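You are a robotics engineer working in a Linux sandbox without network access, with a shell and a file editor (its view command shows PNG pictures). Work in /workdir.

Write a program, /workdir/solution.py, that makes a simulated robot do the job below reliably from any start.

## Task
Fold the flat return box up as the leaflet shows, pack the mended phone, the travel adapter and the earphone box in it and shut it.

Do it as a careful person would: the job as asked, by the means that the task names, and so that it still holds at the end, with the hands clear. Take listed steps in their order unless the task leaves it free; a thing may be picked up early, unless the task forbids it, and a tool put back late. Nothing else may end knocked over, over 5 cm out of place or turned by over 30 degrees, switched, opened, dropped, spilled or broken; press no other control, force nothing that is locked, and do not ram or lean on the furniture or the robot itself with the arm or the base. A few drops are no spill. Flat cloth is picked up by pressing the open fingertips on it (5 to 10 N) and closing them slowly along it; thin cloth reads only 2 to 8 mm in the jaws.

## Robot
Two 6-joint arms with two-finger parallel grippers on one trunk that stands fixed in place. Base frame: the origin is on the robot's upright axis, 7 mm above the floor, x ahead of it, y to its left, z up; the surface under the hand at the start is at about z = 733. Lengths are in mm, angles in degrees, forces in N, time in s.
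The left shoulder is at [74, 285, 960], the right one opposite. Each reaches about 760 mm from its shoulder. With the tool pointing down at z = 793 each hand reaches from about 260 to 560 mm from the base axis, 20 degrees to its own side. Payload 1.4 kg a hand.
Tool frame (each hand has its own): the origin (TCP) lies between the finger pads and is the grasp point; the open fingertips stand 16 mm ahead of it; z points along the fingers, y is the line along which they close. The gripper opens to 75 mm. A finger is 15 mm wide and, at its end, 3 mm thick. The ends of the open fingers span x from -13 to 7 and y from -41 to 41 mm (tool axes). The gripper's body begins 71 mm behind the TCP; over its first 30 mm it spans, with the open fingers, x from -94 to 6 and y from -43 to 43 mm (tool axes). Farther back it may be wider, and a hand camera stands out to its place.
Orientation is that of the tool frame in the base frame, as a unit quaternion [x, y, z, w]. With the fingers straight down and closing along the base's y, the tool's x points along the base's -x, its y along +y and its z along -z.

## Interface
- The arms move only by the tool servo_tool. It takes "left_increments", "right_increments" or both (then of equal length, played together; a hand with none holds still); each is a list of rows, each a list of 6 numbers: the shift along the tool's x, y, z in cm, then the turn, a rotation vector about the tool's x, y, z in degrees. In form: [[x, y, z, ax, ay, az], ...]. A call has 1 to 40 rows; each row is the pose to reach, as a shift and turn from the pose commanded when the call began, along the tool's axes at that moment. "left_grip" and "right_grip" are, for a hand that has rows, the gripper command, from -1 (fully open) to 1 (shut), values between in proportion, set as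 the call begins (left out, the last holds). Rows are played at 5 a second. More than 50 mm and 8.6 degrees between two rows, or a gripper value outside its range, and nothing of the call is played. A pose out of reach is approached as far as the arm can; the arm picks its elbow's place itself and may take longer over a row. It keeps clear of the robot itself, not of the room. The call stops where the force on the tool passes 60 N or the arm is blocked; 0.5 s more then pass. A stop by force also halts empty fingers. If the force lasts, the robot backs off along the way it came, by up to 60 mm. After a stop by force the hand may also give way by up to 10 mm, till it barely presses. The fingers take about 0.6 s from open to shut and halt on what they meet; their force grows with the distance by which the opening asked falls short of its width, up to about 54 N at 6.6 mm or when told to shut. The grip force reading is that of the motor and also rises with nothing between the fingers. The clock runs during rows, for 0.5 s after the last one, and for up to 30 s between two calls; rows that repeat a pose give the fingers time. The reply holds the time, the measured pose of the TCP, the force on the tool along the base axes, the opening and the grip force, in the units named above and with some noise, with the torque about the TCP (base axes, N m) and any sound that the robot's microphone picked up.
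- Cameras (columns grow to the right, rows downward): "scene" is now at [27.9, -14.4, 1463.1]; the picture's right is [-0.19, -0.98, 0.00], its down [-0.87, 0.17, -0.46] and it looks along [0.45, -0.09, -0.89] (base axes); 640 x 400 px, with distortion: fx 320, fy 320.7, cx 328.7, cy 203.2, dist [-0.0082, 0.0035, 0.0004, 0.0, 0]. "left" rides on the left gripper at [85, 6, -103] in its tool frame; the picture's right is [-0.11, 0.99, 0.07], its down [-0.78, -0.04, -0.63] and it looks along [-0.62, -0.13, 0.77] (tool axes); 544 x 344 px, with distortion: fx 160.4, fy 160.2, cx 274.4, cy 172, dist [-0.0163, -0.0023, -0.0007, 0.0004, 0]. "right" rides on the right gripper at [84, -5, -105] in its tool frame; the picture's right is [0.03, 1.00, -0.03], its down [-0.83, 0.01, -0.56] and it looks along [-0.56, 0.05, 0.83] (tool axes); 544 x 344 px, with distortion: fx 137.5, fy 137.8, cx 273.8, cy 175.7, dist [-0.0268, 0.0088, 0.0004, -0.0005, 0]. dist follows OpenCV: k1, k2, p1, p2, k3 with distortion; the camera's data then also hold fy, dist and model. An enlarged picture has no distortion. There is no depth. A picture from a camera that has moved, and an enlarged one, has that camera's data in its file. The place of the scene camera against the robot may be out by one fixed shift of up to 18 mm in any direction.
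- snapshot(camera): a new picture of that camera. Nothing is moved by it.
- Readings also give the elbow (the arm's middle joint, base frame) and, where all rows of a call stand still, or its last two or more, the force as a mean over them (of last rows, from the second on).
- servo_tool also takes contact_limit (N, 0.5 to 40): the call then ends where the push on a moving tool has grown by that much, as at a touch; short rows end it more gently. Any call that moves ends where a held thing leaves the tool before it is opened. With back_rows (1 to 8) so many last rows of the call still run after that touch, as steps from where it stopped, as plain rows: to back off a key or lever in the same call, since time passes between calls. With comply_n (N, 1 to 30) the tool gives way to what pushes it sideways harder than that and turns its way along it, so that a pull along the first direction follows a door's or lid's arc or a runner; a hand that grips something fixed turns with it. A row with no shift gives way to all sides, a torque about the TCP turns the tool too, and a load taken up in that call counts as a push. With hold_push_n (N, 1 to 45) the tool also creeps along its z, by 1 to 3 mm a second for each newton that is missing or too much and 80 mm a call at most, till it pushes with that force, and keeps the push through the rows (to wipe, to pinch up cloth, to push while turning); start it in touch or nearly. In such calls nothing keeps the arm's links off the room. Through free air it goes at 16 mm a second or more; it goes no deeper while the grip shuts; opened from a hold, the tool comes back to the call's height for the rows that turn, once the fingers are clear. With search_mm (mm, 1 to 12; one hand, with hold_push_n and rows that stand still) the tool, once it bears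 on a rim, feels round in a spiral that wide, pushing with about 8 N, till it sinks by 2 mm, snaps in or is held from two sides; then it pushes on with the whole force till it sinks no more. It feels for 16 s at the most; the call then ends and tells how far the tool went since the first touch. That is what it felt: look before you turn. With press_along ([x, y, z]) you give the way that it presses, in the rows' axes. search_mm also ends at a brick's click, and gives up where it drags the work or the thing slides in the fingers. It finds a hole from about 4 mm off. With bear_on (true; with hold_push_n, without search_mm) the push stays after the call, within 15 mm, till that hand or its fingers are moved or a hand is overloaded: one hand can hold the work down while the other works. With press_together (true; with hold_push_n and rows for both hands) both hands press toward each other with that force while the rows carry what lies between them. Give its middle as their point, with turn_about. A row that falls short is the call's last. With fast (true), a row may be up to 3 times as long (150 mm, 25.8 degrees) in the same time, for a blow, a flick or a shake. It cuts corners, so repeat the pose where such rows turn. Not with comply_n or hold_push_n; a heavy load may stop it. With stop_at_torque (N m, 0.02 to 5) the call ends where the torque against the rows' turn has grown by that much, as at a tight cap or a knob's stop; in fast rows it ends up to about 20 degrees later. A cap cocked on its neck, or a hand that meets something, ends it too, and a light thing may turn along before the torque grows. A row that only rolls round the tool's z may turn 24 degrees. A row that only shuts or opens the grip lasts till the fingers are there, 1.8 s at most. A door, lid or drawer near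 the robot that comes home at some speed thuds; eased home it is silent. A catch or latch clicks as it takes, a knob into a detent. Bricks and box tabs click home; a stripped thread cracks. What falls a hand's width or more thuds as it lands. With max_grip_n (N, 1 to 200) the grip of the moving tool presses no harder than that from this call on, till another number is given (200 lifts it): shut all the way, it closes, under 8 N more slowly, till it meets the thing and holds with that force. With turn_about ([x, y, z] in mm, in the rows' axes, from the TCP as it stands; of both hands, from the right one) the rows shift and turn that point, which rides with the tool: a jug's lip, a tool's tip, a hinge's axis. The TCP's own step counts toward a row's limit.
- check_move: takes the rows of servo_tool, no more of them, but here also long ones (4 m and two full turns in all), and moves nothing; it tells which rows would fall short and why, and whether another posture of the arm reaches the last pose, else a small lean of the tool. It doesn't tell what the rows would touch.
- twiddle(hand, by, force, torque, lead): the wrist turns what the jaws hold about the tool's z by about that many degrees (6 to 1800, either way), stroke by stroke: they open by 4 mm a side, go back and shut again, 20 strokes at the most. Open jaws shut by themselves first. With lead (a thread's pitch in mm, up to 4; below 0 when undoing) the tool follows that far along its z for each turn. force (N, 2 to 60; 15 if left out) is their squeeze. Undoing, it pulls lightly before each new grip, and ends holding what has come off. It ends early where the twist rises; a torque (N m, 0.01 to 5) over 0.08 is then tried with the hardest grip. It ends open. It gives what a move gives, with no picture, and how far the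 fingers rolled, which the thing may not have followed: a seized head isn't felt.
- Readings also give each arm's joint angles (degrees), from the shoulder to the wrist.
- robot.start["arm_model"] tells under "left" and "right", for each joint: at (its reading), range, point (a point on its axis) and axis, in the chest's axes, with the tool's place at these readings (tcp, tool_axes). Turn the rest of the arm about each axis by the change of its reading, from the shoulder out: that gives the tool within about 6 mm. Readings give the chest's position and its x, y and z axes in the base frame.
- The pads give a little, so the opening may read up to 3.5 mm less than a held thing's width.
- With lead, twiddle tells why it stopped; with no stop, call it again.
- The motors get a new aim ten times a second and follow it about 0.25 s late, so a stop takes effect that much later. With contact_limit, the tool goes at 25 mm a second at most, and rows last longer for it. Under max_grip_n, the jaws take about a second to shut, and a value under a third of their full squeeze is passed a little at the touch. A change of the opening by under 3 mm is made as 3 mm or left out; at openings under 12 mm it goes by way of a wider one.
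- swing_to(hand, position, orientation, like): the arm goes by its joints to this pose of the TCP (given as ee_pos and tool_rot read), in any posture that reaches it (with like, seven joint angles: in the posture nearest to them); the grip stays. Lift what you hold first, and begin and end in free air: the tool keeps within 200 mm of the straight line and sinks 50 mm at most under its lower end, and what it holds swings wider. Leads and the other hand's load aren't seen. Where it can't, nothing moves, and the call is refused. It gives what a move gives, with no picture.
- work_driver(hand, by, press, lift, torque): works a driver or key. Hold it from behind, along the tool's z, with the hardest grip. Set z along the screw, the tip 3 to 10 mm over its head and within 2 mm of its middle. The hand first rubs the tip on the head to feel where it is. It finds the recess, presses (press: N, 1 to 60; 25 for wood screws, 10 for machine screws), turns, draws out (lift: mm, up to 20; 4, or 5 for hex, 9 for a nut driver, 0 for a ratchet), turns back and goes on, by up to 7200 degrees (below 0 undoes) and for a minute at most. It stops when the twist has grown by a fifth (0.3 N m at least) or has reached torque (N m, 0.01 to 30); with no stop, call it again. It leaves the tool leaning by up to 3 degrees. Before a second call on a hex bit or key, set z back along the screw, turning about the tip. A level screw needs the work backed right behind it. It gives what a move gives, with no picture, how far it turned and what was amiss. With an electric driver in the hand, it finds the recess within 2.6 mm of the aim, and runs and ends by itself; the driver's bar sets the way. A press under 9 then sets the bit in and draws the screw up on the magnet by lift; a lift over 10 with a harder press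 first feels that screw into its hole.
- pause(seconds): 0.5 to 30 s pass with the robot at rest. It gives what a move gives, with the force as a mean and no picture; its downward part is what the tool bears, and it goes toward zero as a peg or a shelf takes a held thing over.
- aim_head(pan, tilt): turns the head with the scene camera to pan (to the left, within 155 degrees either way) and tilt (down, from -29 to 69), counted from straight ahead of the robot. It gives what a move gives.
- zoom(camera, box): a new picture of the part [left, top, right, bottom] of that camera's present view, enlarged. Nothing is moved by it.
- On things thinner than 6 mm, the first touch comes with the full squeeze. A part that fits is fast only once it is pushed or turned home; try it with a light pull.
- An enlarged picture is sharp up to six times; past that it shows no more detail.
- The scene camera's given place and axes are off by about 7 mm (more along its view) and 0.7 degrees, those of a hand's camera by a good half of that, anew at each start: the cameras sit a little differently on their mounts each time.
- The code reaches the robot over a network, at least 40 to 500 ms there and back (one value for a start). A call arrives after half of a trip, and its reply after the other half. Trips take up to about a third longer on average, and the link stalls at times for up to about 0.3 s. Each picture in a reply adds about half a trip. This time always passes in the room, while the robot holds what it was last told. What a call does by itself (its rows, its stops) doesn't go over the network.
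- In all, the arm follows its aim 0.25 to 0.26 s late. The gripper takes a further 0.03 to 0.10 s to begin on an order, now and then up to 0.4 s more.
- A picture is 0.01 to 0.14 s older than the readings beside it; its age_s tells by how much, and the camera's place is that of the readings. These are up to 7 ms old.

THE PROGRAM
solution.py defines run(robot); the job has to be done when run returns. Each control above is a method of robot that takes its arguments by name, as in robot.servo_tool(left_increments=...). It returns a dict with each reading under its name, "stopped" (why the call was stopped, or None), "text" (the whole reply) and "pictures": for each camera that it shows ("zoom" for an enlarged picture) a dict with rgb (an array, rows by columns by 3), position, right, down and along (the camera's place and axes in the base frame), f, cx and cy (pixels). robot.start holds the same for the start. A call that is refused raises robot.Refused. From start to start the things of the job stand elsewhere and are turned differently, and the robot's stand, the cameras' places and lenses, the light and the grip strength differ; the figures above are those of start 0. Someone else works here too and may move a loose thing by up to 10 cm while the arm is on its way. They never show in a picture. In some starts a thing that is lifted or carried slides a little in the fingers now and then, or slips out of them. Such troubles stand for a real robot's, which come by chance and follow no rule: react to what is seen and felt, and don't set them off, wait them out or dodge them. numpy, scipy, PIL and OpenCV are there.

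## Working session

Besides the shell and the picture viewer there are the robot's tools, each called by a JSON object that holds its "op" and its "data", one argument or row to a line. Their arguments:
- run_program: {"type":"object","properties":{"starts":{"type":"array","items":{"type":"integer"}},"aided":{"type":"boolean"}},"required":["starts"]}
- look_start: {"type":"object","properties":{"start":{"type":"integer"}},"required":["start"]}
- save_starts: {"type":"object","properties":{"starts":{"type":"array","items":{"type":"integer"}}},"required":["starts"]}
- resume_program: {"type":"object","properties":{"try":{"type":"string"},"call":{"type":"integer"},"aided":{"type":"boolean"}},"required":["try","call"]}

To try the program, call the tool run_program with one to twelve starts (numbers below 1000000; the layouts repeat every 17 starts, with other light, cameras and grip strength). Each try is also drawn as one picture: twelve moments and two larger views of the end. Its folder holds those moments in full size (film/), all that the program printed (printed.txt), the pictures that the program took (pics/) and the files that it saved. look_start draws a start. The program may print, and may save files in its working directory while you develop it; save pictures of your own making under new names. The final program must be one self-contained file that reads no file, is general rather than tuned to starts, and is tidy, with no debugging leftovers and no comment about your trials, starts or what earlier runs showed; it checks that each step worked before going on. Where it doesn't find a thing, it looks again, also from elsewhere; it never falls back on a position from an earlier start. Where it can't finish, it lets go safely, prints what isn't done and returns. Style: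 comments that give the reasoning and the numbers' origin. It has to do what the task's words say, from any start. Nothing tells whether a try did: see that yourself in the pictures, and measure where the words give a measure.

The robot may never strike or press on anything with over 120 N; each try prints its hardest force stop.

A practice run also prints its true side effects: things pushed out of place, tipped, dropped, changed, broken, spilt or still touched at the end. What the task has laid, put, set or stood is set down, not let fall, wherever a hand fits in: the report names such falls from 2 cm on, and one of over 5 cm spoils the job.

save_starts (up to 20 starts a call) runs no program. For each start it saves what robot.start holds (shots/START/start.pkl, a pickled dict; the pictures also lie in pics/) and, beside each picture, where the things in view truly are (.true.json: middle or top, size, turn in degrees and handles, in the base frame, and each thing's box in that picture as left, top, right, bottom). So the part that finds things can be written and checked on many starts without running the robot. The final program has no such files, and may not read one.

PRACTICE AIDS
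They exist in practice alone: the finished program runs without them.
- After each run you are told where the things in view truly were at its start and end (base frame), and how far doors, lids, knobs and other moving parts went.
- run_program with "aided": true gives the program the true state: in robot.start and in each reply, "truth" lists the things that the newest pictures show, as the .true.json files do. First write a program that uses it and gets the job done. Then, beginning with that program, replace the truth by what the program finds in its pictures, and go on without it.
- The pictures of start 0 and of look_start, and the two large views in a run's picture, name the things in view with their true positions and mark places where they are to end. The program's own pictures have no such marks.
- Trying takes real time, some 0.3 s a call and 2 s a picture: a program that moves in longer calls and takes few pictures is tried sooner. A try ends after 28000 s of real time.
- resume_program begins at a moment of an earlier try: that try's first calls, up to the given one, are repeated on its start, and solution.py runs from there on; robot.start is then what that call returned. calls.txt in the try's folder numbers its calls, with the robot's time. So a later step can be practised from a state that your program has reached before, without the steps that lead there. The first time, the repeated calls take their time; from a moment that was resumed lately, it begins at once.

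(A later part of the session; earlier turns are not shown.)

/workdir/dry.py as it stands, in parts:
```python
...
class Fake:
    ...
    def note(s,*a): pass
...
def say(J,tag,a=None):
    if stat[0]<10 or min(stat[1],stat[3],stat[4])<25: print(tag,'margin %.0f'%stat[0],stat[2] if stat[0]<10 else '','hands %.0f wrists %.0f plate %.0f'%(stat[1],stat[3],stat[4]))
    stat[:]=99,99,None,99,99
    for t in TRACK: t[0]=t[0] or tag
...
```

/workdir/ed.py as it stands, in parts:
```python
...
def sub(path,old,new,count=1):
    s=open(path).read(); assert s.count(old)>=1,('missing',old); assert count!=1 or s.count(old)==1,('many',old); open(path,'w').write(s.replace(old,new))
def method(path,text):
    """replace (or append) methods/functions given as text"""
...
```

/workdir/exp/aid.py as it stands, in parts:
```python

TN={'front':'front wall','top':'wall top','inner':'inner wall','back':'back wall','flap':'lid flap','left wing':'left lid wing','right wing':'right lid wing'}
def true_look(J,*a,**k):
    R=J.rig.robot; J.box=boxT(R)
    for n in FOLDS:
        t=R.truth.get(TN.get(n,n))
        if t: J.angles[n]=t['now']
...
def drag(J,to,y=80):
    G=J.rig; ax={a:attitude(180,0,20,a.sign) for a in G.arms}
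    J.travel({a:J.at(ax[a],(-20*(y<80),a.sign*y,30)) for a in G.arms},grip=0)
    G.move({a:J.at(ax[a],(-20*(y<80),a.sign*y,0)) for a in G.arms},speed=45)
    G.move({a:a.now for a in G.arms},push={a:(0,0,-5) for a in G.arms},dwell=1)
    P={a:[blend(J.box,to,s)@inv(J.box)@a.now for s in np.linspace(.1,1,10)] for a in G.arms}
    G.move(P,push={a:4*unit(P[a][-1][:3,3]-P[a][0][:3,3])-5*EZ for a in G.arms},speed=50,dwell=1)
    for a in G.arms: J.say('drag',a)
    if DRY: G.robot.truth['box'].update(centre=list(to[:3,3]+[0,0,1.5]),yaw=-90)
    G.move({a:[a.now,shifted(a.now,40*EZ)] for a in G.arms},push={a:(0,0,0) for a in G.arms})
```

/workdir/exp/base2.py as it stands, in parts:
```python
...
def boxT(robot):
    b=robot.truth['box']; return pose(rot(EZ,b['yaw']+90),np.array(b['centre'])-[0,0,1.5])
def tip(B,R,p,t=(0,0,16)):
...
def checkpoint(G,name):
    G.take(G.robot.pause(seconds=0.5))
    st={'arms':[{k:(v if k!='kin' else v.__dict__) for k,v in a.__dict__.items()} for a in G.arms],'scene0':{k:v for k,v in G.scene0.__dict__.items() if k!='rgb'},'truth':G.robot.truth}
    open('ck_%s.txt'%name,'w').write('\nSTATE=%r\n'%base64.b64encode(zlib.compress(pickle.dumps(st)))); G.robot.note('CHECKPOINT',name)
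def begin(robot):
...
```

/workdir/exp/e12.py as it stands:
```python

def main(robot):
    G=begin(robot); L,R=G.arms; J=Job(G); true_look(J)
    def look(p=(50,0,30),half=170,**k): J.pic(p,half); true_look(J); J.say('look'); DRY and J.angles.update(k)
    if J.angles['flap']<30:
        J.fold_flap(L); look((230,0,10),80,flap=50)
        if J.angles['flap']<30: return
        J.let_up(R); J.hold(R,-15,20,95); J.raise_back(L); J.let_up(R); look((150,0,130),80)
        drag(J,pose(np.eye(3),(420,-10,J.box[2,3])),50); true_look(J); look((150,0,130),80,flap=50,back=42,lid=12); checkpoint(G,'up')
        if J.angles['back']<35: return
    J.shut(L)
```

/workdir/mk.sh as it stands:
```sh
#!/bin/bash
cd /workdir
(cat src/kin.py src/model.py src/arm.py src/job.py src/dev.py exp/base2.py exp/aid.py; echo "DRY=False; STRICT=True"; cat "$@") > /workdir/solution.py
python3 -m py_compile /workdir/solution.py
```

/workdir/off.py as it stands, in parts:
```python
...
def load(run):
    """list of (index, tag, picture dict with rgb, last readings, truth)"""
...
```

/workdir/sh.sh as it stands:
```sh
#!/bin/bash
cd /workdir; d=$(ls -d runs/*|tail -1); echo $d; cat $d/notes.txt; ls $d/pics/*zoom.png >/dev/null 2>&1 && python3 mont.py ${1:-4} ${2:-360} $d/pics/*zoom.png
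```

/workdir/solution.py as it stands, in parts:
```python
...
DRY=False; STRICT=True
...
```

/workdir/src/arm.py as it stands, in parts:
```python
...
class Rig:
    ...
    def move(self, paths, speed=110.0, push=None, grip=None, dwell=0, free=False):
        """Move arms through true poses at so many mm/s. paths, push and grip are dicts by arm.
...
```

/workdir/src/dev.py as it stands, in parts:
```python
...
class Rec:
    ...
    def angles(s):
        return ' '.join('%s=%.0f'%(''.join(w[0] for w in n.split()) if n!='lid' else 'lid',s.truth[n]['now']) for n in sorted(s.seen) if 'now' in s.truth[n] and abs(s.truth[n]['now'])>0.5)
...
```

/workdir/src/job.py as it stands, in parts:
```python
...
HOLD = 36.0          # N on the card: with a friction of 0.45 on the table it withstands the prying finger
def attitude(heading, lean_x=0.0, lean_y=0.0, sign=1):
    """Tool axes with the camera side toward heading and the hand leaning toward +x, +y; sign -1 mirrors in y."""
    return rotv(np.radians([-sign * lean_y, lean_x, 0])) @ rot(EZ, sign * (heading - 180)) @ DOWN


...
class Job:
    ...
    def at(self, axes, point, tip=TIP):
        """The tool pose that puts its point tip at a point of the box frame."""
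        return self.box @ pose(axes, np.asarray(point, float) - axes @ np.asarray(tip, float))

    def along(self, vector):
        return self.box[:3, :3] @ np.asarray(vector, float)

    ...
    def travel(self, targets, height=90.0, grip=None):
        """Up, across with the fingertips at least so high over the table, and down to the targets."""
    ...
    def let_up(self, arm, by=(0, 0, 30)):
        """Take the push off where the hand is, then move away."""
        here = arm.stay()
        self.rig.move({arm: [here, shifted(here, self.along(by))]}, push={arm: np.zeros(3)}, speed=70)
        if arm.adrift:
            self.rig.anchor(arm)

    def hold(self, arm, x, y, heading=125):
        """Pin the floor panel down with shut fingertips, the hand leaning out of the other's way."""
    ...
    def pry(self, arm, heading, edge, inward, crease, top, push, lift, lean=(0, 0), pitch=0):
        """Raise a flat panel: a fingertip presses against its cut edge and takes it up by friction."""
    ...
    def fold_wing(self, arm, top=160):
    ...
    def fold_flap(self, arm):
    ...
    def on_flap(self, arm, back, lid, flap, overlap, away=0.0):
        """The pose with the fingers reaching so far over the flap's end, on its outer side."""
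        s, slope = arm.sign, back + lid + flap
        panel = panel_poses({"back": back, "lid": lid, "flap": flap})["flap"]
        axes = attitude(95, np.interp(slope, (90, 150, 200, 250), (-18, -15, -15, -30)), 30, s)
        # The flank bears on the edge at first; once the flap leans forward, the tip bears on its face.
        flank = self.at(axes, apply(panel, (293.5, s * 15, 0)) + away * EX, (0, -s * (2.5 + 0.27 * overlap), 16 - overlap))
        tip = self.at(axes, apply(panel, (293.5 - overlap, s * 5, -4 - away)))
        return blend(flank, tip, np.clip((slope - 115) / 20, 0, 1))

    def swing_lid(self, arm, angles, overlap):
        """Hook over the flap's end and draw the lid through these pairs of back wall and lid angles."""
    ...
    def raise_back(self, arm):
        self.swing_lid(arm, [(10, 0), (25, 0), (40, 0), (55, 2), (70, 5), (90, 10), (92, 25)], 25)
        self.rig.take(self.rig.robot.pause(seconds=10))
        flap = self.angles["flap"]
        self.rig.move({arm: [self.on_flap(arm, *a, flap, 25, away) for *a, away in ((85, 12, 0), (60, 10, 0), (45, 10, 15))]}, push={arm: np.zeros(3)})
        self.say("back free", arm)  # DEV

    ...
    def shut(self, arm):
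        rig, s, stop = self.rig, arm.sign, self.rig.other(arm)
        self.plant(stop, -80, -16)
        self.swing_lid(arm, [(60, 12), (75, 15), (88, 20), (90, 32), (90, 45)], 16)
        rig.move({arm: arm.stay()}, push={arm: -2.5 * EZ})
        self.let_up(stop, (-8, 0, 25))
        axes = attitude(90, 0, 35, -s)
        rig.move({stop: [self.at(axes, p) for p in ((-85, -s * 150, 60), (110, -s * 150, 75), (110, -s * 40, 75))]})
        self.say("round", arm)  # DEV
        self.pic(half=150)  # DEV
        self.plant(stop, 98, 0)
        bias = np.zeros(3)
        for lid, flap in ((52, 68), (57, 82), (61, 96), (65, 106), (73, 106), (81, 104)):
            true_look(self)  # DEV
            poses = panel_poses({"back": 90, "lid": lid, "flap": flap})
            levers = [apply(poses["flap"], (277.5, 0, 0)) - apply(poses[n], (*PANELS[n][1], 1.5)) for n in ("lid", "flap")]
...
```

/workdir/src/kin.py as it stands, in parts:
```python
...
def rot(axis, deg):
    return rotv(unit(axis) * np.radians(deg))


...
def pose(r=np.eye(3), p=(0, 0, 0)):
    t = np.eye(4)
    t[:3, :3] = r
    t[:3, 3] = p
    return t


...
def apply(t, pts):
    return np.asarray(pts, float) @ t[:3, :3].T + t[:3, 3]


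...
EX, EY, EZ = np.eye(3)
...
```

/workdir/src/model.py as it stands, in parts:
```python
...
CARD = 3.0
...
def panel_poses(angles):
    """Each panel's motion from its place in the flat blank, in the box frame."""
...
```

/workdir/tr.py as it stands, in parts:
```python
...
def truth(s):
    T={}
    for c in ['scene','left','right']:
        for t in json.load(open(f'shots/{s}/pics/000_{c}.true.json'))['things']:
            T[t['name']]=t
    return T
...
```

```bash
cd /workdir && cat src/model.py && cat src/kin.py && cat dry.py && cat exp/e7.py && cat ed.py
```

```text
# ---------------------------------------------------------------- the box
# Box frame: origin on the table under the middle of the floor panel, x toward the lid, y to the left, z up.
# The die-cut (mm) was measured in enlarged pictures of the flat blank.
CARD = 3.0
HALF_X, HALF_Y, WALL = 71.5, 91.5, 49.2


def _both_halves(points):
    return points + [(x, -y) for x, y in points[::-1]]


def _panels():
    """name: (parent, a point of the crease, the axis of the fold, the flat outline counter-clockwise)."""
    p = {"floor": (None, None, None, _both_halves([(71.5, 91.5), (-71.5, 91.5)])),
         "front": ("floor", (-71.5, 0), EY, _both_halves([(-71.5, 92.8), (-120.7, 92.8)])),
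         "top": ("front", (-120.7, 0), EY, _both_halves([(-120.7, 88.6), (-127.4, 88.6)])),
         "inner": ("top", (-127.4, 0), EY, _both_halves([(-127.4, 88.6), (-174.3, 85.6), (-174.3, 67.5), (-177.3, 65.5),
                                                         (-177.3, 35), (-174.3, 33)])),
         "back": ("floor", (71.5, 0), -EY, _both_halves([(121, 91.5), (71.5, 91.5)])),
         "lid": ("back", (121, 0), -EY, _both_halves([(253.5, 87.2), (121, 87.2)])),
         "flap": ("lid", (253.5, 0), -EY, _both_halves([(293.5, 72), (253.5, 82)]))}
    for s, side in ((1, "left"), (-1, "right")):
        def half(points):
            return [(x, s * y) for x, y in points][::s]
        p[side + " side"] = ("floor", (0, s * 91.5), s * EX, half([(68.5, 91.5), (68.5, 140.6), (-68.5, 140.6), (-68.5, 91.5)]))
        p[side + " front ear"] = (side + " side", (-68.3, 0), EY,
                                  half([(-68.3, 94.7), (-68.3, 138.5), (-108.3, 138.5), (-128, 128.3), (-128, 94.7)]))
        p[side + " back ear"] = (side + " side", (68.3, 0), -EY,
                                 half([(125.3, 94.8), (125.3, 128.4), (105.7, 138.5), (68.3, 138.5), (68.3, 94.8)]))
        p[side + " wing"] = ("lid", (0, s * 87.2), s * EX,
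                             half([(247.3, 87.2), (232.5, 127.7), (172.4, 127.7), (156.6, 120), (143.7, 111.5), (135, 103.5),
                                   (129, 94.5), (127.5, 87.2)]))
    return p


PANELS = _panels()
FOLDS = [n for n in PANELS if n != "floor"]
SLOTS = [[(-67, y0), (-67, y1), (-62.3, y1), (-62.3, y0)] for y0, y1 in ((32, 68.6), (-68.6, -32))]


def panel_poses(angles):
    """Each panel's motion from its place in the flat blank, in the box frame."""
    out = {}
    for name, (parent, point, axis, _) in PANELS.items():
        out[name] = np.eye(4) if parent is None else \
            out[parent] @ turn_about(axis, (*point, CARD / 2), angles.get(name, 0.0))
    return out


def _cut_edges(spacing=4.0):
    """Points along the cut edges of each panel, with their outward normals."""
    out = {}
    outlines = {n: np.array(v[3], np.float32) for n, v in PANELS.items()}
    for name, outline in outlines.items():
        rows = []
        for k, loop in enumerate([outline] + ([np.array(s) for s in SLOTS] if name == "floor" else [])):
            for a, b in zip(loop, np.roll(loop, -1, 0)):
                length = np.linalg.norm(b - a)
                normal = np.array([b[1] - a[1], a[0] - b[0]]) / length
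                count = int((length - 3) / spacing)
                for i in range(count):
                    p = a + (b - a) * (0.5 + (i - (count - 1) / 2) * spacing / length)
                    probe = tuple(float(v) for v in p + 0.8 * normal)
                    if k or all(cv2.pointPolygonTest(o, probe, False) < 0 for o in outlines.values()):
                        rows.append([*p, CARD / 2, *normal, 0])
        out[name] = np.array(rows).reshape(-1, 6)
    return out


CUT_EDGES = _cut_edges()


# ---------------------------------------------------------------- cameras
class View:
    """A picture with its lens and the pose of its camera (x right, y down, z along)."""

    def __init__(self, picture):
        self.rgb = np.asarray(picture["rgb"], np.float32)
        self.f = np.array([picture["f"], picture.get("fy", picture["f"])], float)
        self.centre = np.array([picture["cx"], picture["cy"]], float)
        self.dist = np.array(picture.get("dist", np.zeros(5)), float)
        axes = np.array([picture["right"], picture["down"], picture["along"]], float).T
        self.given = pose(Rotation.from_matrix(axes).as_matrix(), picture["position"])
        self.pose = self.given
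        self.size = np.array(self.rgb.shape[1::-1])

    def project(self, points, camera=None):
        """Pixels of points; those behind the camera or far outside its view come out far off the picture."""
        c = apply(inv(self.pose if camera is None else camera), points)
        z = np.maximum(c[..., 2], 1e-3)
        x, y = c[..., 0] / z, c[..., 1] / z
        k1, k2, p1, p2 = self.dist[:4]
        r2 = np.minimum(x * x + y * y, 6.0)
        k = 1 + k1 * r2 + k2 * r2 * r2
        near = r2 < 6.0
        return np.stack([x * k + near * (2 * p1 * x * y + p2 * (r2 + 2 * x * x)),
                         y * k + near * (2 * p2 * x * y + p1 * (r2 + 2 * y * y))], -1) * self.f + self.centre

    def rays(self, pixels):
        matrix = np.array([[self.f[0], 0, self.centre[0]], [0, self.f[1], self.centre[1]], [0, 0, 1]])
        xy = cv2.undistortPoints(np.asarray(pixels, float).reshape(-1, 1, 2), matrix, self.dist).reshape(-1, 2)
        return np.c_[xy, np.ones(len(xy))] @ self.pose[:3, :3].T

    def on_plane(self, pixels, z):
        d = self.rays(pixels)
        return self.pose[:3, 3] + d * ((z - self.pose[2, 3]) / d[:, 2:])

    def inside(self, pixels, border=2):
        return ((pixels > border) & (pixels < self.size - 1 - border)).all(-1)


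def sample(image, pixels):
    p = np.clip(pixels, -10, 3000).astype(np.float32)
    return cv2.remap(image, p[..., 0], p[..., 1], cv2.INTER_LINEAR, borderMode=cv2.BORDER_REPLICATE)


def twist(v):
    """A small motion from three shifts (mm) and three turns (degrees)."""
    return pose(rotv(np.radians(v[3:6])), v[:3])
import re

import numpy as np
import cv2
from scipy.spatial.transform import Rotation


def unit(v):
    v = np.asarray(v, float)
    return v / np.linalg.norm(v)


def rotv(v):
    """Rotation matrix of a rotation vector in radians."""
    return cv2.Rodrigues(np.asarray(v, float).reshape(3, 1))[0]


def rot(axis, deg):
    return rotv(unit(axis) * np.radians(deg))


def rotvec_of(m):
    return Rotation.from_matrix(m).as_rotvec()


def pose(r=np.eye(3), p=(0, 0, 0)):
    t = np.eye(4)
    t[:3, :3] = r
    t[:3, 3] = p
    return t


def inv(t):
    return pose(t[:3, :3].T, -t[:3, :3].T @ t[:3, 3])


def apply(t, pts):
    return np.asarray(pts, float) @ t[:3, :3].T + t[:3, 3]


def turn_about(axis, point, deg):
    r = rot(axis, deg)
    return pose(r, np.asarray(point, float) - r @ np.asarray(point, float))


def blend(a, b, s):
    return pose(a[:3, :3] @ rotv(s * rotvec_of(a[:3, :3].T @ b[:3, :3])), a[:3, 3] * (1 - s) + b[:3, 3] * s)


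def gap(a, b):
    """Distance (mm) and angle (degrees) between two poses."""
    c = (np.trace(a[:3, :3].T @ b[:3, :3]) - 1) / 2
    return np.linalg.norm(a[:3, 3] - b[:3, 3]), np.degrees(np.arccos(np.clip(c, -1, 1)))


EX, EY, EZ = np.eye(3)
REAL = [0, 1, 3, 4, 5, 6]      # the third of the seven joint readings is a dummy


class Kinematics:
    """One arm as robot.start["arm_model"] describes it, in the base frame."""

    def __init__(self, model, chest):
        self.at = np.array(model["at"])[REAL]
        self.range = np.array(model["range"])[REAL]
        self.point = np.array(model["point"])[REAL] + chest
        self.axis = np.array([unit(model["axis"][i]) for i in REAL])
        axes = Rotation.from_matrix(np.array(model["tool_axes"]).T).as_matrix()
        self.tool = pose(axes, np.array(model["tcp"]) + chest)

    def chain(self, q):
        """Tool pose, and each joint's point and axis, at joint angles q."""
        t, points, axes = np.eye(4), [], []
        for p, a, d in zip(self.point, self.axis, np.radians(q - self.at)):
            points.append(t[:3, :3] @ p + t[:3, 3])
            axes.append(t[:3, :3] @ a)
            r = rotv(a * d)
            t = t @ pose(r, p - r @ p)
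        return t @ self.tool, np.array(points), np.array(axes)

    def forward(self, q):
        return self.chain(q)[0]

    def jacobian(self, q):
        t, points, axes = self.chain(q)
        return t, np.vstack([np.cross(axes, t[:3, 3] - points).T, axes.T])

    def inverse(self, target, q):
        """Joint angles near q that give the pose (ranges are not applied), or None."""
        q = np.array(q, float)
        w = np.array([1, 1, 1, 200, 200, 200.0])
        for _ in range(20):
            t, j = self.jacobian(q)
            e = np.r_[target[:3, 3] - t[:3, 3], cv2.Rodrigues(target[:3, :3] @ t[:3, :3].T)[0].ravel()] * w
            if np.abs(e).max() < 0.02:
                return q
            j = j * w[:, None]
            step = np.degrees(np.linalg.solve(j.T @ j + 4.0 * np.eye(6), j.T @ e))
            q += step * min(1.0, 20.0 / np.abs(step).max())
        return None

    def margin(self, q):
        """Degrees left to the nearest joint stop."""
        return -90.0 if q is None else float(np.minimum(q - self.range[:, 0], self.range[:, 1] - q).min())
"""dry run of solution.py (needs STATE): reach margins and arm-arm clearance per step"""
import sys,pickle
from scipy.spatial import cKDTree
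exec(open('/workdir/solution.py').read()); DRY=True
def boxpts(x0,x1,y0,y1,z0,z1,d=12):
    g=np.stack(np.meshgrid(*[np.linspace(a,b,max(2,int(abs(b-a)/d)+1)) for a,b in((x0,x1),(y0,y1),(z0,z1))]),-1).reshape(-1,3); return g
def cyl(a,b,r):
    u=unit(b-a); v=unit(np.cross(u,[.3,.5,.8])); w=np.cross(u,v); th=np.linspace(0,6.28,14)
    return np.vstack([a+(b-a)*s+rr*(np.outer(np.cos(th),v)+np.outer(np.sin(th),w)) for s in np.linspace(0,1,int(np.linalg.norm(b-a)/14)+2) for rr in ((r,r/2) if s in(0,1) else (r,))])
def handpts(w):
    P=[]
    for z in np.arange(16,-73,-8.):
        x=np.interp(-z,[-16,0,15,30,42],[-8,-28,-46,-66,-95]); th=np.interp(-z,[-16,0,15,30,42,70],[2.5,6,11,18,27,30])
        for s in(1,-1): P.append(boxpts(x,6,s*w/2,s*(w/2+th),z,z))
    P+=[boxpts(-95,6,-46,46,-60,-80),cyl(np.array([-44,0,-75.]),np.array([-44,0,-195.]),30),boxpts(-98,-74,-16,16,-80,-110),boxpts(-15,75,-6,6,-119,-131),boxpts(73,104,-16,16,-105,-140)]
    return np.vstack(P)
def cloud(a,q,true=True):
    e=a.errors*true
    t,p,ax=a.kin.chain(q+e[:6]); p=p+e[6:9]; T=a.true_pose(q,e); c=apply(T,(-44,0,-165))
    return apply(T,handpts(a.width)),np.vstack([cyl(c,c+100*ax[4],45),cyl(p[3]-45*ax[3],p[3]+45*ax[3],45),cyl(p[2],p[3],55),cyl(p[3],c+70*ax[4],40)])
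TRACK=[]; import os; MODES=eval(os.environ.get('M','(1,0)'))
def boxcloud(B,angles,skip=('floor',)):
    out=[]
    for n,T in panel_poses(angles).items():
        if n in skip: continue
        o=np.array(PANELS[n][3],np.float32); g=boxpts(o[:,0].min(),o[:,0].max(),o[:,1].min(),o[:,1].max(),1.5,1.5,4)[::2]
        out.append(apply(B@T,g[[cv2.pointPolygonTest(o,(float(p[0]),float(p[1])),True)>-.5 for p in g]]))
    return np.vstack(out)
class Fake:
    truth={}; seen=set(); start={}
    def note(s,*a): pass
    def __getattr__(s,n): return lambda **k:None
stat=[99,99,None,99,99]
_aim=Arm.aim
def aim(a,q,push): _aim(a,q,push); return q,a.q_aim.copy()
def play(G,aims,grips=None,**o):
    for a,w in (grips or {}).items(): a.width=w
    n=max(map(len,aims.values()))
    for i in range(n):
        for a,r in aims.items():
            a.q,a.q_aim=r[min(i,len(r)-1)]; m=a.margin(a.q)
            if m<stat[0]: stat[0]=m; stat[2]=(a.name,np.round(a.q).tolist())
        if (n-1-i)%3: continue
        TRACK.append([None]+[(a.q.copy(),a.width) for a in G.arms])
        for true in MODES:
            A,B=[cloud(a,a.q if true else a.q_aim,true) for a in G.arms]
            stat[1]=min(stat[1],cKDTree(A[0]).query(B[0],distance_upper_bound=60)[0].min())
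            stat[3]=min(stat[3],cKDTree(np.vstack(A)).query(B[1],distance_upper_bound=60)[0].min(),cKDTree(B[0]).query(A[1],distance_upper_bound=60)[0].min())
            P=np.vstack(A+B); stat[4]=min(stat[4],np.hypot(np.maximum(P[:,0]-145,0),np.maximum(abs(P[:,2]-885)-15,0)).min())
    return True
Arm.aim=aim; Rig.play=play; Arm.learn_friction=lambda *a:0; Rig.settle=lambda *a,**k:0; Rig.take=lambda *a:0
def say(J,tag,a=None):
    if stat[0]<10 or min(stat[1],stat[3],stat[4])<25: print(tag,'margin %.0f'%stat[0],stat[2] if stat[0]<10 else '','hands %.0f wrists %.0f plate %.0f'%(stat[1],stat[3],stat[4]))
    stat[:]=99,99,None,99,99
    for t in TRACK: t[0]=t[0] or tag
Job.say=say; Job.pic=lambda *a,**k:0; checkpoint=lambda *a:0
_s=Arm.solve
def solve(a,t,near=None):
    global LAST; q=_s(a,t,near); LAST=(a.name,np.round(t[:3,3]),q if q is None else np.round(q)); return q
Arm.solve=solve
if __name__=='__main__':
    try: main(Fake()); print('dry ok')
    except Failed: print([f.name+':%d'%f.lineno for f in traceback.extract_tb(sys.exc_info()[2])][1:-1],LAST)

def main(robot):
    G=begin(robot); L,R=G.arms; J=Job(G); true_look(J)
    if J.angles['front']+J.angles['top']+J.angles['inner']>8: J.roll_front(L); return checkpoint(G,'tray')
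    if J.angles['left side']>50:
        J.let_up(R); J.hold(R,18,28); true_look(J); return front(J)
    drag(J,pose(np.eye(3),(430,-10,J.box[2,3]))); true_look(J); robot.note(J.box[:3,3])
    for a in (L,R):
        J.hold(G.other(a),-3,10); true_look(J)
        J.fold_side(a); true_look(J)
        if J.angles[a.name+' side']<60 and not DRY: return
        if DRY: J.angles[a.name+' side']=76
        for e in ('front','back'): J.fold_ear(a,e)
        J.let_up(G.other(a))
    J.hold(R,18,28); true_look(J); J.pic(); checkpoint(G,'ears')
    front(J)
def front(J):
    L=J.rig.left
    J.raise_front(L); J.pic(); true_look(J)
    if J.angles['front']+J.angles['top']+J.angles['inner']<8 and not DRY: return
    checkpoint(J.rig,'front'); J.roll_front(L); checkpoint(J.rig,'tray')
import re
def sub(path,old,new,count=1):
    s=open(path).read(); assert s.count(old)>=1,('missing',old); assert count!=1 or s.count(old)==1,('many',old); open(path,'w').write(s.replace(old,new))
def method(path,text):
    """replace (or append) methods/functions given as text"""
    s=open(path).read(); ind=re.match(r'\n*( *)',text).group(1)
    for part in re.split(r'\n+(?=%sdef )'%ind,'\n'+text.strip('\n'))[1:]:
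        name=re.match(r' *def (\w+)',part).group(1)
        m=re.search(r'^%sdef %s\(.*?\n(?=\n*(?:^ {0,%d}\S|\Z))'%(ind,name,len(ind)),s,re.S|re.M)
        s=s[:m.start()]+part+'\n'+s[m.end():] if m else s.rstrip('\n')+'\n\n'+('' if ind else '\n')+part+'\n'
    open(path,'w').write(s)
```

```bash
cd /workdir && cat runs/039_start4/notes.txt | tail -30; ls runs/039_start4 runs/039_start4/pics | head -40; cat mont.py; cat runs/035_start4/notes.txt | head -30; python3 dry.py
```

```text
[1] over r -86,-24,14 F 0,-1,1 w0 fw=90 iw=98 lfe=90 llw=83 ls=89 lid=12 lf=103 rfe=90 rlw=83 rs=89 wt=81  
[2] land r -88,-25,3 F -7,-7,16 w0   
[3] stop r -89,-26,2 F -1,0,10 w0   
[5] hook l 191,20,115 F 3,-1,1 w0 lid=13 BOX -14,-4,0,1,0 
[6] swing l 50,25,146 F 3,-1,0 w0 bw=82 lid=19 BOX -16,0,2,5,1 
[7] swing l 5,24,129 F 3,-2,2 w0 bw=90 lid=34 BOX -17,2,0,6,0 
[8] swing l -11,24,116 F 1,-1,2 w0 llw=85 lid=46 rlw=85 BOX -17,3,0,7,0 
[9] swing l -22,23,103 F 2,-2,2 w0 llw=86 lid=57 lf=102 rlw=87 BOX -17,3,0,7,0 
[10] swing l -31,22,86 F 1,-0,2 w0 llw=87 lid=69 BOX -17,3,0,7,0 
[11] swing l -37,24,65 F 0,-0,4 w0 lid=82 BOX -17,5,0,7,0 
[12] swing l -38,24,49 F -1,1,4 w0 llw=88 lid=92 rlw=88 BOX -17,5,0,7,0 
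[13] press l -38,25,47 F 0,1,9 w0 ls=90 lid=93 rs=90 BOX -17,5,0,7,0 
[14] press l -38,26,46 F -0,2,20 w0  BOX -17,5,0,7,0 
[15] press l -41,31,40 F 0,4,31 w0 lf=103 BOX -17,5,0,7,0 
[18] free l -44,121,118 F 1,-0,-1 w0 lid=67 lf=102 BOX -22,40,0,10,0 
runs/039_start4:
calls.txt
film
film.png
log.pkl
notes.txt
pics
printed.txt
solution.py

runs/039_start4/pics:
321_zoom.json
321_zoom.png
323_zoom.json
323_zoom.png
import sys,glob
from PIL import Image,ImageDraw
# mont.py cols width files...
cols=int(sys.argv[1]); w=int(sys.argv[2]); fs=sys.argv[3:]
h=int(w*0.63); W=Image.new('RGB',(cols*w,((len(fs)+cols-1)//cols)*h))
for i,f in enumerate(fs):
    im=Image.open(f).convert('RGB'); k=min(w/im.width,h/im.height); im=im.resize((int(im.width*k),int(im.height*k)),Image.LANCZOS)
    im=im.point(lambda v:int(255*(v/255)**0.75))
    ImageDraw.Draw(im).text((3,3),f.split('/')[-1][:-4],fill=(255,255,0))
    W.paste(im,((i%cols)*w,(i//cols)*h))
W.save('/workdir/pics/a.png')
[4] open l 303,60,3 F 6,-1,5 w13 iw=98 lbe=83 llw=83 ls=89 rbe=82 rlw=83 rs=89  
[9] pry l 255,59,42 F 6,1,9 w13 lf=88 wt=81  
[10] let go l 273,59,58 F -4,1,-0 w14 lf=75  
[12] flap l 224,58,6 F 3,1,12 w0 llw=79 lf=172  
[14] flap free l 279,55,76 F 4,-1,0 w0 lf=102  
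[15] look   
[17] CHECKPOINT flap
[20] hold r -15,-12,3 F 0,-9,30 w0 fw=90  
[23] lift l 126,97,98 F 4,-0,-6 w2 bw=60 lbe=87 llw=91 lid=-22 rbe=87 BOX -3,3,0,2,0 
[26] lifted l 145,155,102 F 2,-0,1 w25 bw=21 llw=83 lid=-7 BOX -3,3,0,2,0 
[28] back l 100,84,117 F 11,3,-4 w0 bw=78 lbe=88 lid=3 lf=120 rbe=89 BOX -5,5,0,4,0 
[30] back free l 176,124,81 F -1,-1,-0 w0 bw=37 lbe=87 lid=0 lf=103 rbe=88 BOX -5,6,0,4,0 
[32] CHECKPOINT back
open margin 28  hands 17 wrists 99 plate 99
pry margin 34  hands 16 wrists 99 plate 99
let go margin 34  hands 18 wrists 99 plate 99
flap margin 34  hands 17 wrists 99 plate 99
flap free margin 36  hands 24 wrists 99 plate 99
hold margin 36  hands 17 wrists 99 plate 36
swing margin 39  hands 15 wrists 2 plate 36
back free margin 43  hands 44 wrists 5 plate 36
drag margin 43  hands 10 wrists 99 plate 25
stop margin 40  hands 21 wrists 53 plate 26
hook margin 6 ('left', [28.0, 46.0, 44.0, 82.0, 78.0, 16.0]) hands 42 wrists 99 plate 26
swing margin 27  hands 17 wrists 29 plate 26
round margin 32  hands 7 wrists 29 plate 26
down margin 42  hands 45 wrists 21 plate 85
free margin 56  hands 39 wrists 21 plate 99
dry ok
```

View /workdir/start0/pics/000_scene.png

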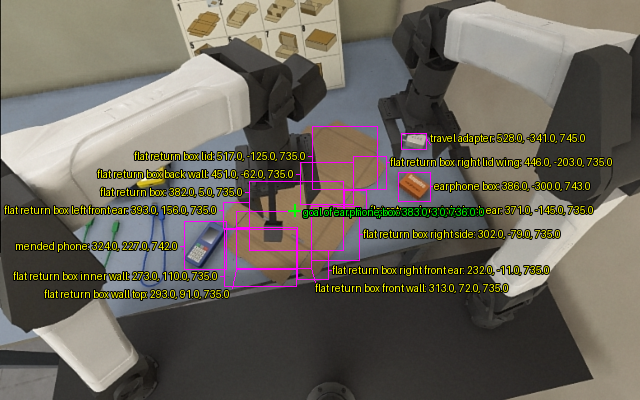

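```bash
cd /workdir && PYTHONPATH=. python3 - <<'E'
from ed import *
sub('src/job.py',"(90, 10), (92, 25)], 25)","(90, 10), (92, 16)], 25)")
sub('src/job.py',"self.let_up(stop, (-8, 0, 25))","self.let_up(stop, (-10, -s * 25, 12))")
sub('src/job.py',"((-85, -s * 150, 60), (110, -s * 150, 75), (110, -s * 40, 75))","((-90, -s * 150, 20), (110, -s * 150, 75), (110, -s * 40, 75))")
sub('exp/e12.py',"J.hold(R,-15,20,95)","J.hold(R,-15,34,95)")
sub('exp/aid.py',"    G.move({a:J.at(ax[a],(-20*(y<80),a.sign*y,0)) for a in G.arms},speed=45)","    DRY and J.say('dragtravel')\n    G.move({a:J.at(ax[a],(-20*(y<80),a.sign*y,0)) for a in G.arms},speed=45)")
E
./mk.sh exp/e12.py runs/034_start4/ck_wings.txt; python3 dry.py; M='(1,)' python3 dry.py; python3 -c "
import json;d=json.load(open('shots/4/pics/000_scene.true.json'));print(d if isinstance(d,dict) else d[:3])" | cut -c1-1500
```

```text
open margin 28  hands 17 wrists 99 plate 99
pry margin 34  hands 16 wrists 99 plate 99
let go margin 34  hands 18 wrists 99 plate 99
flap margin 34  hands 17 wrists 99 plate 99
flap free margin 36  hands 24 wrists 99 plate 99
hold margin 36  hands 17 wrists 99 plate 35
swing margin 39  hands 32 wrists 3 plate 35
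back free margin 43  hands 49 wrists 6 plate 35
dragtravel margin 43  hands 13 wrists 99 plate 29
stop margin 40  hands 21 wrists 53 plate 26
hook margin 6 ('left', [28.0, 46.0, 44.0, 82.0, 78.0, 16.0]) hands 42 wrists 99 plate 26
swing margin 27  hands 17 wrists 29 plate 26
round margin 32  hands 17 wrists 29 plate 26
down margin 42  hands 45 wrists 21 plate 85
free margin 56  hands 39 wrists 21 plate 99
dry ok
open margin 28  hands 17 wrists 99 plate 99
pry margin 34  hands 16 wrists 99 plate 99
let go margin 34  hands 18 wrists 99 plate 99
flap margin 34  hands 17 wrists 99 plate 99
flap free margin 36  hands 24 wrists 99 plate 99
hold margin 36  hands 24 wrists 99 plate 51
swing margin 39  hands 32 wrists 3 plate 56
back free margin 43  hands 49 wrists 6 plate 56
dragtravel margin 43  hands 13 wrists 99 plate 31
hook margin 6 ('left', [28.0, 46.0, 44.0, 82.0, 78.0, 16.0]) hands 42 wrists 99 plate 51
swing margin 27  hands 17 wrists 29 plate 51
round margin 32  hands 17 wrists 29 plate 39
dry ok
{'time_s': 0.0, 'things': [{'name': 'flat return box', 'centre': [418.0, -38.0, 739.0], 'size': [183.0, 143.0, 3.0], 'yaw': -88.0, 'tilt': 0, 'foot_top_z': [738.0, 741.0], 'box': [279, 185, 366, 246]}, {'name': 'mended phone', 'centre': [517.0, 209.0, 746.0], 'size': [106.0, 45.0, 17.0], 'yaw': -16.0, 'tilt': 0, 'foot_top_z': [738.0, 755.0], 'box': [197, 180, 204, 198]}, {'name': 'flat return box inside', 'top': [419.0, -38.0, 741.0], 'size': [156.0, 106.0], 'yaw': -88.0}, {'name': 'travel adapter', 'centre': [469.0, -274.0, 749.0], 'size': [68.0, 38.0, 23.0], 'yaw': 77.0, 'tilt': 0, 'foot_top_z': [738.0, 761.0], 'box': [405, 178, 436, 199]}, {'name': 'earphone box', 'centre': [380.0, -263.0, 748.0], 'size': [61.0, 42.0, 20.0], 'yaw': -22.0, 'tilt': 0, 'foot_top_z': [738.0, 757.0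], 'box': [411, 207, 436, 239]}, {'name': 'flat return box left front ear', 'centre': [316.0, 74.0, 739.0], 'handles': [[294.0, 64.0, 739.0]], 'moves': 'turns', 'axis': [-0.03, 1.0, 0.0], 'pivot': [346.0, 76.0, 739.0], 'now': -0.0, 'shut_open': [90.0, 0.0], 'box': [260, 245, 281, 273]}, {'name': 'flat return box inner wall', 'centre': [266.0, -43.0, 739.0], 'handles': [[250.0, -44.0, 739.0]], 'moves': 'turns', 'axis': [-0.03, 1.0, 0.0], 'pivot': [290.0, -43.0, 739.0], 'now': -0.0, 'shut_open': [90.0, 0.0], 'box': [284, 264, 370, 294]}, {'name': 'flat return box right front ear', 'centre': [324.0, -157.0, 739.0], 'handles': [[302.0, -154.0, 739.0]], 'moves': 'turns', 'axis': [-0.03, 1.0, 0.0], 'pivot':
```

```bash
cd /workdir && PYTHONPATH=. python3 - <<'E'
from ed import *
sub('src/job.py',"(-18, -15, -15, -30)), 30, s)","(-18, -15, -15, -30)), np.interp(back + lid, (20, 70, 120, 150), (30, 42, 42, 30)), s)")
E
./mk.sh exp/e12.py runs/034_start4/ck_wings.txt; python3 dry.py | tail -9
```

```text
back free margin 53  hands 48 wrists 23 plate 35
dragtravel margin 49  hands 19 wrists 99 plate 29
stop margin 40  hands 21 wrists 53 plate 26
hook margin 8 ('left', [28.0, 48.0, 40.0, 80.0, 77.0, 9.0]) hands 41 wrists 99 plate 26
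swing margin 42  hands 16 wrists 36 plate 26
round margin 32  hands 13 wrists 36 plate 26
down margin 42  hands 45 wrists 21 plate 85
free margin 56  hands 39 wrists 21 plate 99
dry ok
```

{"op": "resume_program", "data": {
  "try": "034_start4",
  "call": 195,
  "aided": true
}}

```text
start 4: the program ran to its end; ended at 583 s after 32 calls; force stops 0; side effects: none; picture: runs/040_start4/film.png
truly, at the start (base frame, mm): flat return box middle [418.0, -38.0, 739.0], turned -88.0 degrees; mended phone middle [517.0, 209.0, 746.0], turned -16.0 degrees; flat return box inside top [419.0, -38.0, 741.0], turned -88.0 degrees; travel adapter middle [469.0, -274.0, 749.0], turned 77.0 degrees; earphone box middle [380.0, -263.0, 748.0], turned -22.0 degrees; flat return box left front ear middle [316.0, 74.0, 739.0], turned to -0.0 degrees (shut 90.0, open 0.0); flat return box inner wall middle [266.0, -43.0, 739.0], turned to -0.0 degrees (shut 90.0, open 0.0); flat return box right front ear middle [324.0, -157.0, 739.0], turned to -0.0 degrees (shut 90.0, open 0.0); flat return box wall top middle [294.0, -42.0, 739.0], turned to -0.0 degrees (shut 90.0, open 0.0); flat return box front wall middle [322.0, -41.0, 739.0], turned to -0.0 degrees (shut 90.0, open 0.0); flat return box right side middle [422.0, -154.0, 739.0], turned to 0.0 degrees (shut 90.0, open 0.0); flat return box left side middle [414.0, 78.0, 739.0], turned to 0.0 degrees (shut 90.0, open 0.0); flat return box right back ear middle [518.0, -151.0, 739.0], turned to 0.0 degrees (shut 90.0, open 0.0); blue charging lead middle [332.0, 285.0, 740.0]; narrow blue plug middle [436.0, 229.0, 742.0], turned -76.0 degrees; flat return box left back ear middle [509.0, 81.0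, 739.0], turned to 0.0 degrees (shut 90.0, open 0.0)
truly, at the end (base frame, mm): flat return box middle [422.0, -9.0, 739.0], turned -90.0 degrees; mended phone middle [517.0, 209.0, 746.0], turned -16.0 degrees; flat return box inside top [423.0, -9.0, 741.0], turned -90.0 degrees; travel adapter middle [469.0, -274.0, 749.0], turned 77.0 degrees; earphone box middle [380.0, -263.0, 748.0], turned -22.0 degrees; flat return box right side middle [422.0, -101.0, 764.0], turned to 88.7 degrees (shut 90.0, open 0.0); flat return box left side middle [421.0, 83.0, 764.0], turned to 88.7 degrees (shut 90.0, open 0.0); flat return box right front ear middle [354.0, -72.0, 764.0], turned to 89.7 degrees (shut 90.0, open 0.0); flat return box wall top middle [353.0, -9.0, 789.0], turned to 81.0 degrees (shut 90.0, open 0.0); flat return box inner wall middle [357.0, -9.0, 765.0], turned to 98.0 degrees (shut 90.0, open 0.0); flat return box left back ear middle [491.0, 57.0, 764.0], turned to 86.9 degrees (shut 90.0, open 0.0); flat return box front wall middle [350.0, -9.0, 764.0], turned to 89.5 degrees (shut 90.0, open 0.0); flat return box right back ear middle [492.0, -73.0, 764.0], turned to 87.5 degrees (shut 90.0, open 0.0); flat return box back wall middle [516.0, -8.0, 748.0], turned to 19.9 degrees (shut 90.0, open 0.0); flat return box left lid wing middle [598.0, 82.0, 796.0], turned to 83.3 degrees (shut 90.0, open 0.0); narrow blue plug middle [436.0, 229.0, 742.0], turned -76.0 degrees
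truly, parts that move: flat return box left front ear turns from 90 (shut) to 0 (open) degrees: -0 at the start, -0 to -0 on the way, -0 at the end; flat return box inner wall turns from 90 (shut) to 0 (open) degrees: -0 at the start, -0 to 98 on the way, 98 at the end; flat return box right front ear turns from 90 (shut) to 0 (open) degrees: -0 at the start, -0 to 89.7 on the way, 89.7 at the end; flat return box wall top turns from 90 (shut) to 0 (open) degrees: -0 at the start, -0 to 81.1 on the way, 81 at the end; flat return box front wall turns from 90 (shut) to 0 (open) degrees: -0 at the start, -0 to 89.5 on the way, 89.5 at the end; flat return box right side turns from 90 (shut) to 0 (open) degrees: 0 at the start, 0 to 88.7 on the way, 88.7 at the end; flat return box left side turns from 90 (shut) to 0 (open) degrees: 0 at the start, 0 to 88.7 on the way, 88.7 at the end; flat return box right back ear turns from 90 (shut) to 0 (open) degrees: 0 at the start, 0 to 87.5 on the way, 87.5 at the end
```

```bash
cd /workdir && ./sh.sh 3 420
```

```text
runs/040_start4
[4] open l 302,61,3 F 7,-0,7 w13 iw=98 lbe=83 llw=83 ls=89 rbe=82 rlw=83 rs=89  
[9] pry l 278,60,34 F 10,-1,2 w13 lf=49  
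[10] let go l 294,60,46 F 3,-0,0 w14 lf=23  
[12] flap l 244,55,28 F 2,1,0 w0 lf=104  
[13] flap free l 302,54,26 F -3,2,0 w0 lf=52  
[14] look   
[18] hold r -21,-37,3 F 0,-9,29 w0 fw=90 wt=81  
[20] hook l 288,4,13 F 1,0,-1 w0 lf=58  
[21] swing l 5,12,174 F 2,-1,0 w0 bw=16 lbe=87 lid=-2 rbe=88  
[23] back free l 203,0,167 F -2,1,-1 w0 lf=52  
[25] look   
[29] drag l 121,54,-0 F -3,1,3 w0 bw=20 lid=-1 BOX 122,2,0,-1,0 
[29] drag r 108,-52,2 F -4,-0,5 w0  BOX 122,2,0,-1,0 
[31] look   
[32] CHECKPOINT up
```

```bash
cd /workdir && cat exp/e11.py; cat runs/034_start4/notes.txt; PYTHONPATH=. python3 - <<'E'
from ed import *
sub('src/job.py',"np.interp(slope, (90, 150, 200, 250), (-18, -15, -15, -30))","np.interp(back + lid, (10, 55, 145, 170), (-4, -16, -16, -30))")
method('src/job.py','''
    def lift_lid(self, arm):
        self.pry(arm, 90, (293.5, arm.sign * 20), (-1, 0), "back", 50, 9.0, 1.8, (30, 35), pitch=-3)

    def lay_lid(self, arm):
        """Press the raised lid back flat on the table, and pin it there."""
        s = arm.sign
        axes = attitude(125, -10, 28, s)

        def place(part, off=0.0):
            panel = panel_poses({n: self.angles[n] * part for n in ("back", "lid")})["lid"]
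            return self.at(axes, apply(panel, (185, s * 25, CARD + off)))
        self.travel({arm: place(1, 25)}, height=250, grip=0)
        self.rig.move({arm: [place(part) for part in np.linspace(1, 0, 6)]}, push={arm: -3 * EZ}, speed=60)
        self.rig.move({arm: arm.now}, push={arm: HOLD * self.along((0, -0.3 * s, -1))}, dwell=1)
        self.say("laid", arm)  # DEV
''')
E
cat > exp/e12.py <<'E'

def main(robot):
    G=begin(robot); L,R=G.arms; J=Job(G); true_look(J); A=J.angles
    def look(p=(100,0,30),half=230,**k): J.pic(p,half); true_look(J); J.say('look'); DRY and [robot.truth[TN.get(n.replace('_',' '),n)].update(now=v) for n,v in k.items()]; true_look(J)
    def lidlook(**k): look(apply(panel_poses({n:k.get(n,A[n]) for n in ('back','lid')})['lid'],(215,0,0)),120,**k)
    if A['left wing']<30:
        if A['back']<30:
            drag(J,pose(np.eye(3),(300,-10,J.box[2,3])),50); true_look(J); robot.note(J.box[:3,3])
            J.hold(R,-15,20,95); true_look(J); J.lift_lid(L); lidlook(back=18,lid=5)
            if A['back']+A['lid']<12: return
            J.swing_lid(L,[(25, 0), (40, 0), (55, 2), (70, 5), (90, 8)],25); J.let_up(L,(40,0,30)); lidlook(back=42,lid=5); checkpoint(G,'six')
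            if A['back']<35: return
        J.lay_lid(L); J.let_up(R,(0,0,80)); look(back=0,lid=0); B=J.box
        if not DRY: lidframe(J)
        J.fold_wing(R); J.pic(); J.let_up(L,(0,0,70)); J.pic(); J.say('between'); J.hold(R,185,25); J.pic((215,0,0),120); J.say('held')
        if not DRY: lidframe(J)
        J.fold_wing(L); J.fold_flap(L); J.pic((215,0,0),120); J.say('flap'); J.let_up(R,(0,0,80)); look(flap=50,back=20,left_wing=83,right_wing=83); checkpoint(G,'seven')
        if A['flap']<30: return
    if A['back']<35:
        J.hold(R,-15,34,95); lidlook(); J.raise_back(L); J.let_up(R); lidlook(back=42,lid=12)
        drag(J,pose(np.eye(3),(420,-10,J.box[2,3])),50); true_look(J); lidlook(); checkpoint(G,'up')
        if A['back']<35: return
    J.shut(L)
E
cat >> exp/aid.py <<'E'
def lidframe(J):
    """box frame from the lid lying flat"""
    t=J.rig.robot.truth['lid']; ax=np.array(t['axis']); yaw=np.degrees(np.arctan2(ax[0],-ax[1])); R=rot(EZ,yaw)
    p=np.array(t['pivot'])-R@(121,0,0); p[2]=Z0; J.rig.robot.note('lidframe',p-J.box[:3,3],yaw); J.box=pose(R,p)
E
PYTHONPATH=. python3 - <<'E'
from ed import *
sub('exp/base2.py',"""    b=robot.truth['box']; return pose(rot(EZ,b['yaw']+90),np.array(b['centre'])-[0,0,1.5])""","""    global Z0
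    b=robot.truth['box']; R=rot(EZ,b['yaw']+90); t=np.radians(b['tilt']); p=np.array(b['centre'])-R@[71.5*(1-np.cos(t)),0,1.5+71.5*np.sin(t)]
    if 'Z0' not in globals(): Z0=p[2]
    p[2]=Z0; return pose(R,p)""")
E
./mk.sh exp/e12.py runs/031_start4/ck_tray.txt; python3 dry.py
```

```text
def main(robot):
    G=begin(robot); L,R=G.arms; J=Job(G); true_look(J)
    def look(p=(200,0,10),half=110): J.pic(p,half); true_look(J); J.say('look')
    if J.angles['left wing']<50:
        drag(J,pose(np.eye(3),(295,-10,J.box[2,3])),50); robot.snapshot(camera='scene'); true_look(J); robot.note(J.box[:3,3])
        for a in (R,L):
            J.hold(G.other(a),185,25); true_look(J); J.fold_wing(a); look((200,a.sign*80,10),60)
            if a is R: J.let_up(L)
        checkpoint(G,'wings')
    if J.angles['flap']<50:
        J.fold_flap(L); look(); J.let_up(R); checkpoint(G,'flap')
        if J.angles['flap']<50 and not DRY: return
    if J.angles['back']<30:
        J.hold(R,-10,10); true_look(J); J.raise_back(L); J.let_up(R); checkpoint(G,'back'); true_look(J)
        if J.angles['back']<30 and not DRY: return
    J.shut(L)
[4] drag l -57,58,3 F 5,-0,5 w0 fw=90 iw=98 lbe=83 ls=89 rbe=82 rs=89 wt=81 BOX -45,0,0,0,0 
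[4] drag r -61,-54,3 F 4,-0,6 w0  BOX -45,0,0,0,0 
[6] [300.0, -12.0, 737.5]
[9] hold l 173,28,-7 F -0,11,31 w0   
[13] open r 179,-136,-1 F -1,-5,10 w13   
[18] pry r 180,-118,33 F -0,-8,3 w13 rlw=52  
[19] let go r 179,-138,46 F 2,0,-0 w14 rlw=30  
[21] wing r 192,-70,8 F -2,-4,5 w14 rlw=161  
[22] wing free r 194,-134,36 F 1,1,-1 w14 rlw=84  
[23] look   
[27] hold r 173,-28,-6 F 1,-7,30 w0   
[31] open l 178,136,-3 F -3,6,11 w12   
[36] pry l 180,83,41 F -2,2,-0 w14 llw=63 rlw=83  
[37] let go l 179,101,54 F 2,-1,-0 w14 llw=43  
[39] wing l 193,74,5 F -3,4,4 w14 llw=161  
[40] wing free l 193,134,36 F 3,-0,-1 w14 llw=83  
[41] look   
[42] CHECKPOINT wings
[46] open l 279,90,1 F -2,5,11 w13   
[47] STOP None ['row 2 (row 2: the arm would meet the other arm; short by 5.0 mm and 1.0 degrees)']
EXC Failed('stop') run:766 main:882 fold_flap:671 pry:574 move:452 play:417
drag margin 43  hands 99 wrists 99 plate 11
hold margin 46  hands 99 wrists 99 plate 20
swing margin 34  hands 55 wrists 20 plate 43
pry margin 45  hands 46 wrists 13 plate 99
wing margin 44  hands 21 wrists 19 plate 99
wing margin 35  hands 20 wrists 99 plate 99
open margin 28  hands 14 wrists 99 plate 99
pry margin 35  hands 14 wrists 57 plate 99
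let go margin 35  hands 18 wrists 99 plate 99
flap margin 34  hands 17 wrists 99 plate 99
look margin 53  hands 20 wrists 99 plate 99Traceback (most recent call last):
  File "/workdir/dry.py", line 62, in <module>
    try: main(Fake()); print('dry ok')
         ~~~~^^^^^^^^
  File "<string>", line 942, in main
  File "<string>", line 929, in look
KeyError: 'lid flap'
```

```bash
cd /workdir && sed -i "s/robot.truth\[TN.get(n.replace('_',' '),n)\].update/robot.truth.setdefault(TN.get(n.replace('_',' '),n),{}).update/" exp/e12.py; ./mk.sh exp/e12.py runs/031_start4/ck_tray.txt; python3 dry.py | tail -12
```

```text
flap margin 34  hands 17 wrists 99 plate 99
look margin 53  hands 20 wrists 99 plate 99
swing margin 36  hands 31 wrists 13 plate 36
back free margin 50  hands 48 wrists 22 plate 36
dragtravel margin 49  hands 20 wrists 99 plate 29
stop margin 40  hands 21 wrists 53 plate 26
hook margin 8 ('left', [28.0, 49.0, 40.0, 80.0, 77.0, 8.0]) hands 41 wrists 99 plate 26
swing margin 42  hands 16 wrists 35 plate 26
round margin 32  hands 13 wrists 35 plate 26
down margin 42  hands 45 wrists 21 plate 85
free margin 56  hands 39 wrists 21 plate 99
dry ok
```

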